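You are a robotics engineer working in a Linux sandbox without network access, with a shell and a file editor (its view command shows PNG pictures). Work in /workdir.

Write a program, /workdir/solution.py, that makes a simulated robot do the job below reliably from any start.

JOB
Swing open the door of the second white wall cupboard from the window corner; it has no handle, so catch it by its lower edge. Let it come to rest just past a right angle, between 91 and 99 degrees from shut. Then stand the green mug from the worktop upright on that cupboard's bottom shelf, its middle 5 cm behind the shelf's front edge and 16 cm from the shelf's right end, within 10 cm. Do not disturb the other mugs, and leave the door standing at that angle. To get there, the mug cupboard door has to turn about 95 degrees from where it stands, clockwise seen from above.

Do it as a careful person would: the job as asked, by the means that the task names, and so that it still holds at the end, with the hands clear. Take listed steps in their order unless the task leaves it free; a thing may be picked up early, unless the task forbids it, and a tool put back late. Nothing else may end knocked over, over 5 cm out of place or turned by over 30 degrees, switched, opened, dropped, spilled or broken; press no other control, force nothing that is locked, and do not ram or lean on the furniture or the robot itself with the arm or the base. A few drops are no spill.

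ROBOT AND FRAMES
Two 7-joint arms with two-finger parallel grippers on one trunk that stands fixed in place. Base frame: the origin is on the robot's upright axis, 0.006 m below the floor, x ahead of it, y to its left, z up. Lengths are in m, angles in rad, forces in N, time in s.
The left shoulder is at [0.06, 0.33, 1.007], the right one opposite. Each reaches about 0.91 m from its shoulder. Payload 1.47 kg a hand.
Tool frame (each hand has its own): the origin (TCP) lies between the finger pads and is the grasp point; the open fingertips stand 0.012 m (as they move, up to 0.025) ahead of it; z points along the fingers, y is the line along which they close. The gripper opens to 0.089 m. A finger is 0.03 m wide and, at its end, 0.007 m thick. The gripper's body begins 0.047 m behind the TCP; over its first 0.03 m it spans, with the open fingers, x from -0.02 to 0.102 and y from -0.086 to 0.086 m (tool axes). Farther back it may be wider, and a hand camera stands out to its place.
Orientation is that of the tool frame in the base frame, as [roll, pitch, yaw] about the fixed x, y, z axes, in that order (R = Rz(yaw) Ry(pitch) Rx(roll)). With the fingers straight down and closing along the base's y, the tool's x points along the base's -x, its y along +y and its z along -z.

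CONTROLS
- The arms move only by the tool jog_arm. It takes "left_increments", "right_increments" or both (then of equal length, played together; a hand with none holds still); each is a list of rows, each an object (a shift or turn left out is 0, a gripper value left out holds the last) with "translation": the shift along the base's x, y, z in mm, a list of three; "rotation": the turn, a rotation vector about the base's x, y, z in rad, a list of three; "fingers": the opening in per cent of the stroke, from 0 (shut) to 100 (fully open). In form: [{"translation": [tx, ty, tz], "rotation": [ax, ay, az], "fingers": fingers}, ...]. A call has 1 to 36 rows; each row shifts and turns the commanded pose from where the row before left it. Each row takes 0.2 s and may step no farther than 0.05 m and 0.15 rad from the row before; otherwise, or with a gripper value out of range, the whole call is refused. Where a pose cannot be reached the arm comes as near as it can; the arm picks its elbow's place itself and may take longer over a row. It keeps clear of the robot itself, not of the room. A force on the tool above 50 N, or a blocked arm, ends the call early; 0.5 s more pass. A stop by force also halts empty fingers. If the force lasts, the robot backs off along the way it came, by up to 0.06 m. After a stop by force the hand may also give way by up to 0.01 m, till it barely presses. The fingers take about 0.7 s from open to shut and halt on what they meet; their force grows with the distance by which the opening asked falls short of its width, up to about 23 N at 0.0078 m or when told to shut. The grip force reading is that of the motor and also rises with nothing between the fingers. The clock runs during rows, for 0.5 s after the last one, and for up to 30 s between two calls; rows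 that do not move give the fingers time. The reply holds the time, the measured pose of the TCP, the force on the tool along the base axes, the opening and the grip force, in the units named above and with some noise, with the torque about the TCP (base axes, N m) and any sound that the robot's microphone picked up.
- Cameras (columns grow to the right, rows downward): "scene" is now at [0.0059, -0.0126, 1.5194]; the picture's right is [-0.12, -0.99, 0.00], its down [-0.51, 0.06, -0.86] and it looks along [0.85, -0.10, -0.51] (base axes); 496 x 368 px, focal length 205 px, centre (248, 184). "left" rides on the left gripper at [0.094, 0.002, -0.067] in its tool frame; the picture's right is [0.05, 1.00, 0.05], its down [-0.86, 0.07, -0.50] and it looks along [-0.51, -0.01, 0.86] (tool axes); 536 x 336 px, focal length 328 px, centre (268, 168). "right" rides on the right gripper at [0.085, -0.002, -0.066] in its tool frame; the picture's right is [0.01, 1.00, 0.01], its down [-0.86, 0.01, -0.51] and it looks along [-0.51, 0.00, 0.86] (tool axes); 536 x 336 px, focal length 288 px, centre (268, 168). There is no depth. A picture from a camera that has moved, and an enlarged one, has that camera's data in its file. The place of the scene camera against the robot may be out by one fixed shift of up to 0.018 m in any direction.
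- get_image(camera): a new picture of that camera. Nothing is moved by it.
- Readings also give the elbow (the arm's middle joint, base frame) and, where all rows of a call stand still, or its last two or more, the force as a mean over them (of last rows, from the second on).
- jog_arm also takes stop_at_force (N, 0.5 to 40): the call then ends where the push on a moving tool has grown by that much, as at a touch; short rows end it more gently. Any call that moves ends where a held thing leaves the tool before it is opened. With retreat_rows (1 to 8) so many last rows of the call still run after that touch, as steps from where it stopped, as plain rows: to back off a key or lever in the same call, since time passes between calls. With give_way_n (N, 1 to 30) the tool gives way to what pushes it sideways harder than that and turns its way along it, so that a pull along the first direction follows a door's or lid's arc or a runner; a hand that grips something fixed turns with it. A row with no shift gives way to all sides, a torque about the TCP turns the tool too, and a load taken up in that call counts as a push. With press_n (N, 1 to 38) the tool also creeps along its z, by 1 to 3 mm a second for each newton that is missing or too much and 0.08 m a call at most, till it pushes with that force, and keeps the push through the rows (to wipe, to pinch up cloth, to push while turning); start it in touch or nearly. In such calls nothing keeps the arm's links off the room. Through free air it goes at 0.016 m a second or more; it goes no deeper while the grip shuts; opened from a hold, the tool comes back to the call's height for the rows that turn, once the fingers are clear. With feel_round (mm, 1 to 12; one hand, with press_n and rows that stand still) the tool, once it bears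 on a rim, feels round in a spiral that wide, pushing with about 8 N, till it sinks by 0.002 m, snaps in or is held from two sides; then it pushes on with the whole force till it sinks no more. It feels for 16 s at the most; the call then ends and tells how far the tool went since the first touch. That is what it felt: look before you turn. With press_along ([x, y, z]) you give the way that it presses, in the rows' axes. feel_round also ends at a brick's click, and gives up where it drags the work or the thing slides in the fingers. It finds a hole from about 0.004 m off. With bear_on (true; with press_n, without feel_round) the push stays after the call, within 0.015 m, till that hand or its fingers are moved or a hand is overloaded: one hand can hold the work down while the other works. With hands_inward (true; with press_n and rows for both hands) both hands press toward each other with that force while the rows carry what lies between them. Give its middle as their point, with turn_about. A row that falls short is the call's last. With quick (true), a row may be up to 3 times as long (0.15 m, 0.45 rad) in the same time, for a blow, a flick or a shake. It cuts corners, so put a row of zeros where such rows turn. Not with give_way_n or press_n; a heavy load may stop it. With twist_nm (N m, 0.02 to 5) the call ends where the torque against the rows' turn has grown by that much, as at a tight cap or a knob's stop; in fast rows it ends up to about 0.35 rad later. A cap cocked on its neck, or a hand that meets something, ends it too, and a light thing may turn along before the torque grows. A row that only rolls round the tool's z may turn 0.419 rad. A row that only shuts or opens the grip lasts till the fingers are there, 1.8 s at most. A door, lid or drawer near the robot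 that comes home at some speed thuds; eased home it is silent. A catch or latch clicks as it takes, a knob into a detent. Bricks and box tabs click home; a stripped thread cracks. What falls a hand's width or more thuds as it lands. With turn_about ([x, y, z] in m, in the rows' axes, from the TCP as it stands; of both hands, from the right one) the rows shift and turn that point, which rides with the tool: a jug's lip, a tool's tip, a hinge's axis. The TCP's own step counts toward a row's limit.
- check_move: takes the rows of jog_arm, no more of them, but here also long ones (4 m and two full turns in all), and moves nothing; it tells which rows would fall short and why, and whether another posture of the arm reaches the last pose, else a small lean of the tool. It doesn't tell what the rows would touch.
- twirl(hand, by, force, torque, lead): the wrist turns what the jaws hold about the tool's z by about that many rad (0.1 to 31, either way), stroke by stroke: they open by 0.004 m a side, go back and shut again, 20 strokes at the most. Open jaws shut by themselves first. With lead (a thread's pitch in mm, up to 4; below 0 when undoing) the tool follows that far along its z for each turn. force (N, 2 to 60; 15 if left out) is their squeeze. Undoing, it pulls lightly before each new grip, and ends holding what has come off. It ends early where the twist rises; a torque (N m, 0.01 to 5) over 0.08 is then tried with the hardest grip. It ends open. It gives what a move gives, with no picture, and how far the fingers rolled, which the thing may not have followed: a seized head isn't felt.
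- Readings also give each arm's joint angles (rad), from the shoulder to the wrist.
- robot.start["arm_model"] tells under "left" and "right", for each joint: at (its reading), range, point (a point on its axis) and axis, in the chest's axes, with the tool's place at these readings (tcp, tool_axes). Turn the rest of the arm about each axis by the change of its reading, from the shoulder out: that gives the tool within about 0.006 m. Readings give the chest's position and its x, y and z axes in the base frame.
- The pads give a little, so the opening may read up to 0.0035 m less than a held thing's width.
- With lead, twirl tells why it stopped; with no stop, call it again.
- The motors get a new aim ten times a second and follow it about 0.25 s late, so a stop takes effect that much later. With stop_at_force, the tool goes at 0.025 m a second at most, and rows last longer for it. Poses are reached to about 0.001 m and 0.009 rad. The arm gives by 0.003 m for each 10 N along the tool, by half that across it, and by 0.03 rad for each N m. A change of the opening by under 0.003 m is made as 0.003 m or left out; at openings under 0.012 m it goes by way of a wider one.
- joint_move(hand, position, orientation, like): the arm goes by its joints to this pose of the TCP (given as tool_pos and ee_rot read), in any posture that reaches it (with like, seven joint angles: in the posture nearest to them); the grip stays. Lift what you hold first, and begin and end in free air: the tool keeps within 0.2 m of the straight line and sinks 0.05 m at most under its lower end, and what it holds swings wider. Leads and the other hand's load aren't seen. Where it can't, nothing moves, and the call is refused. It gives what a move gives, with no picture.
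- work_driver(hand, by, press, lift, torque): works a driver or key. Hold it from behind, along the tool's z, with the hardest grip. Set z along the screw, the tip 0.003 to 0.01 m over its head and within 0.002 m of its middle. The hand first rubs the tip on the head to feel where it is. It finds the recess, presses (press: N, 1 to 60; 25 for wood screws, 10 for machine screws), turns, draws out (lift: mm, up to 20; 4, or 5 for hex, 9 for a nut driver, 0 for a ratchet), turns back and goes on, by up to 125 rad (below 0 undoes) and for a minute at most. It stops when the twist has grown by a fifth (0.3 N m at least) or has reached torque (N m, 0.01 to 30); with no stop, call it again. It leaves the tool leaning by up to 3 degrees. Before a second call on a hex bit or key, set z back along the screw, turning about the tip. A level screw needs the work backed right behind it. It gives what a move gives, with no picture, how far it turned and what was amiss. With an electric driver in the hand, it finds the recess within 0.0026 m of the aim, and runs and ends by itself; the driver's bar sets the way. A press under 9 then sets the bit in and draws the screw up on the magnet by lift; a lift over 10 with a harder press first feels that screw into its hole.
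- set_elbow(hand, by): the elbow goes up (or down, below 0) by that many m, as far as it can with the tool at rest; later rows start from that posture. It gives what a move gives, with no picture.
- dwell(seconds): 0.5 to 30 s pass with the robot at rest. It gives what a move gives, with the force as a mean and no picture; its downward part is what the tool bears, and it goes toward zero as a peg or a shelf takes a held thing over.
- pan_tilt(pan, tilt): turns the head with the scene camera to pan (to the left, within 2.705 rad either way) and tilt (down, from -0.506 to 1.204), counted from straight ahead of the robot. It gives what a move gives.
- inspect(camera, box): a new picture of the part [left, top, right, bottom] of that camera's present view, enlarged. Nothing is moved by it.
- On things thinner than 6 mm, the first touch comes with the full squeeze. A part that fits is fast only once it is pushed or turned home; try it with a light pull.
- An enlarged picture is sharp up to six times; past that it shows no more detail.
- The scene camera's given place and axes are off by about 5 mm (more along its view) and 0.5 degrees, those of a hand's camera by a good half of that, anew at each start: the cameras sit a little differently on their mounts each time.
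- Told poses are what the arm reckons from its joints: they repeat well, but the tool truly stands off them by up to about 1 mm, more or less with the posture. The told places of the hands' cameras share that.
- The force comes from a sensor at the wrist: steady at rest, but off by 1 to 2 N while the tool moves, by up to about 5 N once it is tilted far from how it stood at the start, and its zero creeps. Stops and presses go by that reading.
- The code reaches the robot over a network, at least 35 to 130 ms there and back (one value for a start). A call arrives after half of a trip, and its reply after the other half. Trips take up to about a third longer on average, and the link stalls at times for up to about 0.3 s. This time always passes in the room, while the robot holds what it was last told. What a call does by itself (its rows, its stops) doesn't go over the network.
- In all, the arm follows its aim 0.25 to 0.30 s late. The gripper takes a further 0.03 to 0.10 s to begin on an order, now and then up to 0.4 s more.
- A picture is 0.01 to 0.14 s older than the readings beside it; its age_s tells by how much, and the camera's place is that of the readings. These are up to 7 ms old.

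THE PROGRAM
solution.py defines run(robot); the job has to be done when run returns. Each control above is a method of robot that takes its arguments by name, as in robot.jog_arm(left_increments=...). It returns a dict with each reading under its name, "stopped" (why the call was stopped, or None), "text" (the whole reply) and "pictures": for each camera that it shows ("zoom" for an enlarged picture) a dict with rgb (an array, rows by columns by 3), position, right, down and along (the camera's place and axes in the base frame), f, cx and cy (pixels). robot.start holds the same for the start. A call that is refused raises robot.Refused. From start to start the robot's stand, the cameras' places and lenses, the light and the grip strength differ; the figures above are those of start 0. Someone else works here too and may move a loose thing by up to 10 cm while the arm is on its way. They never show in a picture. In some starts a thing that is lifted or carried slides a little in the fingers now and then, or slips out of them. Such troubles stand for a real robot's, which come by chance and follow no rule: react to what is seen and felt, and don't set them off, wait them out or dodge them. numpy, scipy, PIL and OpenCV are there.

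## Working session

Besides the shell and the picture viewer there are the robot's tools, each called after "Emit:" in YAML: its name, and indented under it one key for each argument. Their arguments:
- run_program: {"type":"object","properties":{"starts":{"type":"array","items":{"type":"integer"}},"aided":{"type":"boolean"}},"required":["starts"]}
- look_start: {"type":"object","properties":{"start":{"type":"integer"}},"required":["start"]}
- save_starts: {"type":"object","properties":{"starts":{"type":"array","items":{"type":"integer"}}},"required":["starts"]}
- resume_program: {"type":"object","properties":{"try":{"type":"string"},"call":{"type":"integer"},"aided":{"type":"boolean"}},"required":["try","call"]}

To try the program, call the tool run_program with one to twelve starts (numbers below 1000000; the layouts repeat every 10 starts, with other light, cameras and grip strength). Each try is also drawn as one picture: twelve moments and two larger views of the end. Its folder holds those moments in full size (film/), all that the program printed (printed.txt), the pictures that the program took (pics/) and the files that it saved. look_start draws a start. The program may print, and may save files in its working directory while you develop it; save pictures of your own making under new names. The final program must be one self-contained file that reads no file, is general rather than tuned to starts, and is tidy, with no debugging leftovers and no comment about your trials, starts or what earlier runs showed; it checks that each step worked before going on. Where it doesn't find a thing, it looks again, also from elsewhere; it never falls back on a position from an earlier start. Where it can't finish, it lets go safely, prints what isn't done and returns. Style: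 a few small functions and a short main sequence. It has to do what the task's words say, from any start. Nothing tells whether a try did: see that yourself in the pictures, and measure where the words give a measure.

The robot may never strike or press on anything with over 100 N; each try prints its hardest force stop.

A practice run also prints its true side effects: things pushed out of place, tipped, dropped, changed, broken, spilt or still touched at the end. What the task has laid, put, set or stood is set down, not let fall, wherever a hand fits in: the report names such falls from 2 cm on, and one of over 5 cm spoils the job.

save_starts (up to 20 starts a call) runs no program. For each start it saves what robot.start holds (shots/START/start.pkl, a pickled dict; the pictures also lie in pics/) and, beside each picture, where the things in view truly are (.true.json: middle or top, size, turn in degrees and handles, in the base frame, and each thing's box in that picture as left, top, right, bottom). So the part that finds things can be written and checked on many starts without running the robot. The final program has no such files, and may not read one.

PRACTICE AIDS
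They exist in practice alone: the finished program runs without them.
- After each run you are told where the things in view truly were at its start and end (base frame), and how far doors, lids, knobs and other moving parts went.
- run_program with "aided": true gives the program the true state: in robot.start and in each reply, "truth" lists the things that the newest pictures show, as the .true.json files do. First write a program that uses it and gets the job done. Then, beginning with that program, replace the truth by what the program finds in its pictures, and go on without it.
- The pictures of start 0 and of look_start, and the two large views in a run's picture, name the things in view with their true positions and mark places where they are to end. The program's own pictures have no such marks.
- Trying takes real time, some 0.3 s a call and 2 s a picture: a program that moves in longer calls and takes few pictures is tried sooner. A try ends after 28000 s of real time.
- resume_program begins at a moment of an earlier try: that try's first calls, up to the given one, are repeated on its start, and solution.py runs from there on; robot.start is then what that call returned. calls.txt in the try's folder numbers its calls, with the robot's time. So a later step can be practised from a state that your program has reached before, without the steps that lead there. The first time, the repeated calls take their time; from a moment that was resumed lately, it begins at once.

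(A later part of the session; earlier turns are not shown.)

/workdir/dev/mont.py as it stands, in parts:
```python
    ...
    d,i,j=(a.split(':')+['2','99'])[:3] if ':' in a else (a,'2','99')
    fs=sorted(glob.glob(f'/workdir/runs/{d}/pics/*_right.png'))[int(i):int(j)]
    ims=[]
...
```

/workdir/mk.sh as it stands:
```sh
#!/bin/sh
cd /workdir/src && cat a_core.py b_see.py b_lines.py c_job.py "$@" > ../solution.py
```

View /workdir/dev/m057.png

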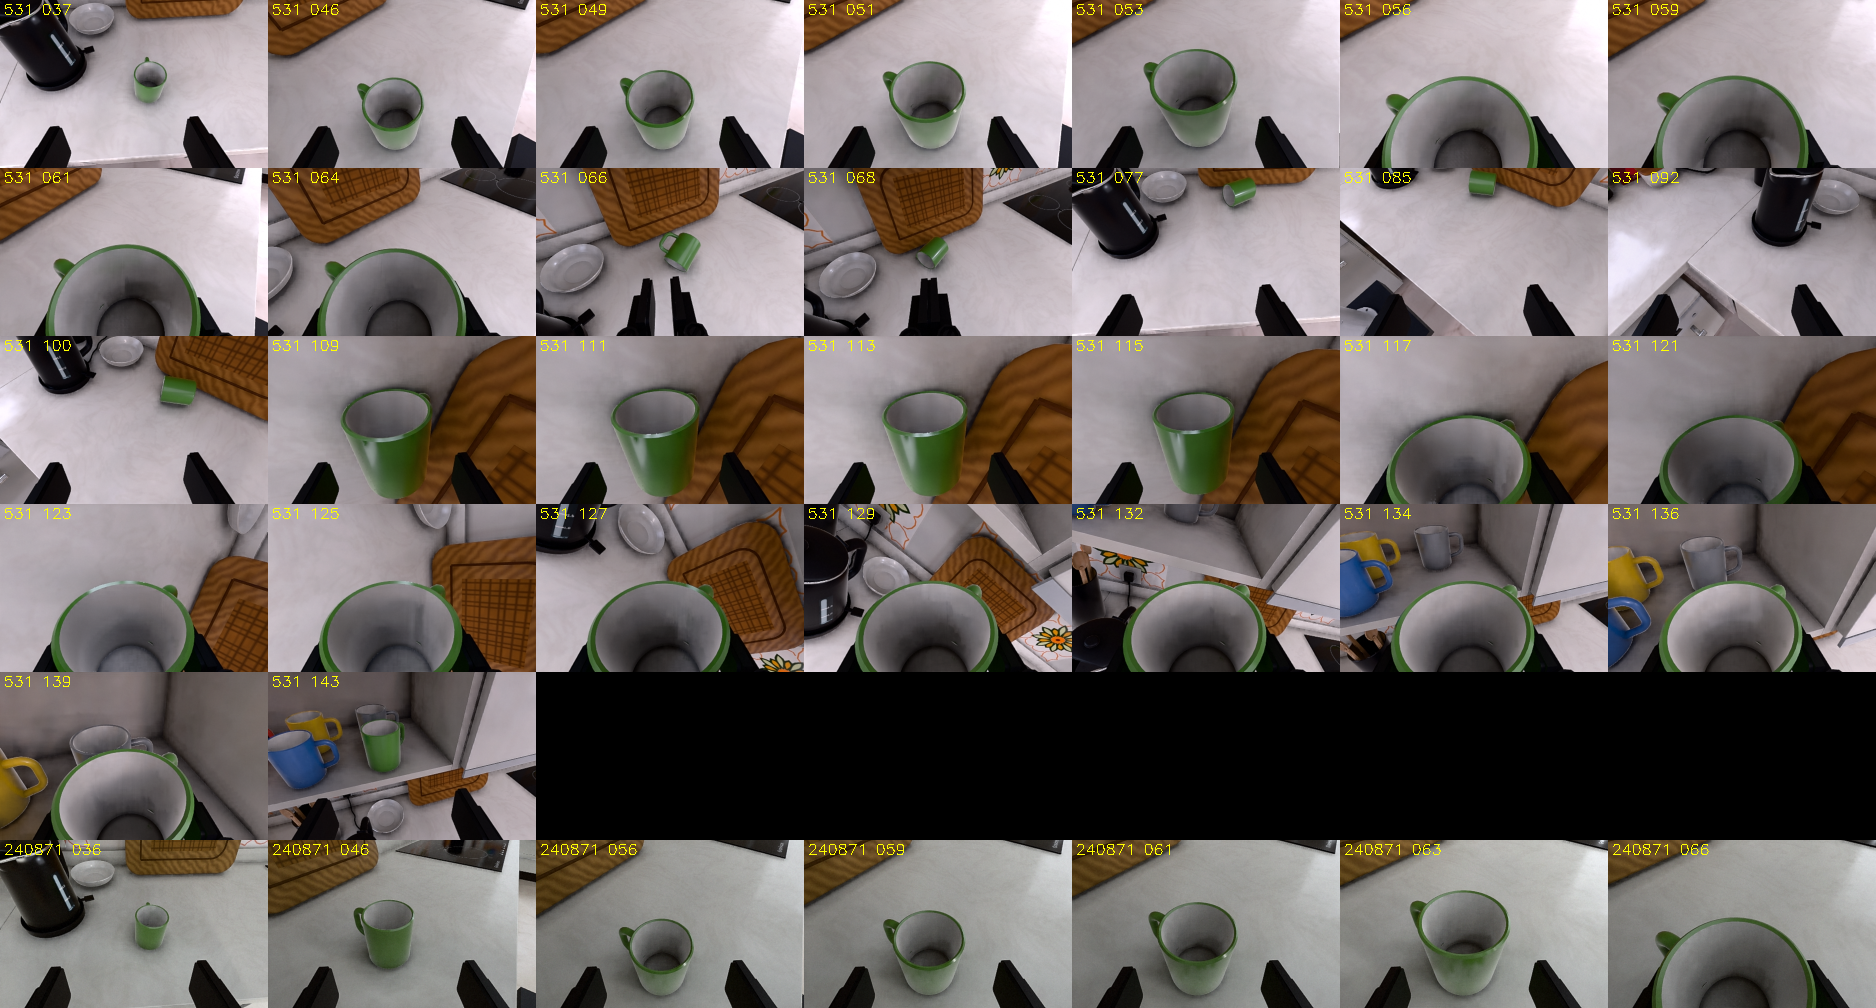

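```bash
cd /workdir && python3 - <<'E'
import numpy as np,glob,cv2,filecmp
shut={0:[0.828,-0.242],1:[0.386,-0.839],2:[0.423,-0.829],3:[0.812,-0.327],4:[0.441,-0.833],5:[0.43,-0.728],6:[0.767,-0.417],7:[0.39,-0.798],8:[0.523,-0.748],9:[0.347,-0.799]}
D={410:([0.794,0.163],94.3,[0.813,-0.392]),421:([0.678,-0.554],94.9,[0.283,-0.936]),432:([0.705,-0.529],95.9,[0.335,-0.921]),
443:([0.82,0.079],94.3,[0.798,-0.447]),454:([0.711,-0.529],94.3,[0.345,-0.93]),465:([0.695,-0.419],94.6,[0.339,-0.818]),
476:([0.812,-0.012],94.5,[0.739,-0.534]),487:([0.655,-0.49],94.3,[0.264,-0.891]),498:([0.792,-0.44],95.1,[0.433,-0.837]),
509:([0.634,-0.508],95.0,[0.249,-0.885]),830560:([0.793,0.161],93.8,[0.823,-0.383]),915234:([0.713,-0.529],94.7,[0.348,-0.92]),
520:([0.796,0.164],94.7,[0.805,-0.379]),531:([0.673,-0.553],94.0,[0.258,-0.92]),542:([0.699,-0.529],94.6,[0.326,-0.924]),
553:([0.815,0.075],92.9,[0.797,-0.451]),564:([0.712,-0.529],94.6,[0.355,-0.911]),575:([0.698,-0.419],95.3,[0.342,-0.81]),
586:([0.815,-0.01],95.3,[0.74,-0.548]),597:([0.653,-0.49],93.9,[0.3,-0.888]),608:([0.793,-0.439],95.4,[0.434,-0.839]),
619:([0.634,-0.508],94.9,[0.254,-0.877]),240871:([0.681,-0.554],95.6,[0.291,-0.92]),358926:([0.811,-0.013],94.4,[0.741,-0.538])}
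offs=[]
for s,(b,ang,m) in D.items():
    a,b,m=map(np.array,(shut[s%10],b,m)); t=-np.radians(ang); R=np.array([[np.cos(t),-np.sin(t)],[np.sin(t),np.cos(t)]])
    h=np.linalg.solve(np.eye(2)-R,b-R@a); left=(h-a)/np.linalg.norm(h-a); inw=np.array([left[1],-left[0]])
    bf=(m-a)@inw+0.01-0.03; fe=(m-a)@left-0.555/2-(0.02-0.555); offs.append((bf,fe,np.hypot(bf-.05,fe-.16),ang))
offs=np.array(offs); print(len(offs),'min',offs.min(0).round(3),'max',offs.max(0).round(3))
ims=[]
for d in sorted(glob.glob('runs/05[67]_*')):
    assert filecmp.cmp(d+'/solution.py','solution.py',False)
    im=cv2.resize(cv2.imread(sorted(glob.glob(d+'/pics/*_right.png'))[-1]),(268,168),interpolation=cv2.INTER_AREA)
    cv2.putText(im,d.split('start')[1],(3,160),0,0.5,(0,255,255),1); ims.append(im)
cv2.imwrite('dev/ends.png',np.vstack([np.hstack(ims[k:k+6]) for k in range(0,24,6)]))
E
```

```text
24 min [4.70e-02 1.22e-01 0.00e+00 9.29e+01] max [7.40e-02 1.64e-01 3.90e-02 9.59e+01]
```

View /workdir/dev/ends.png

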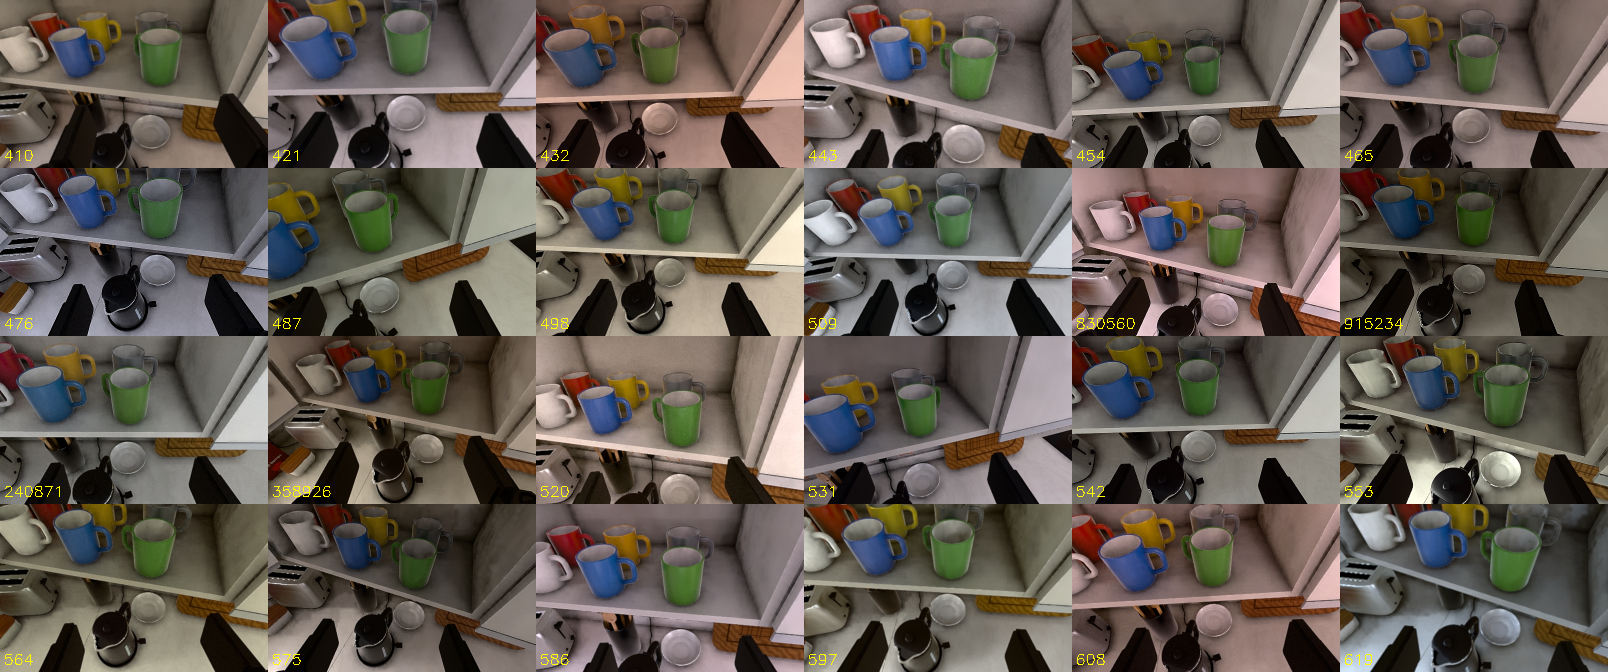

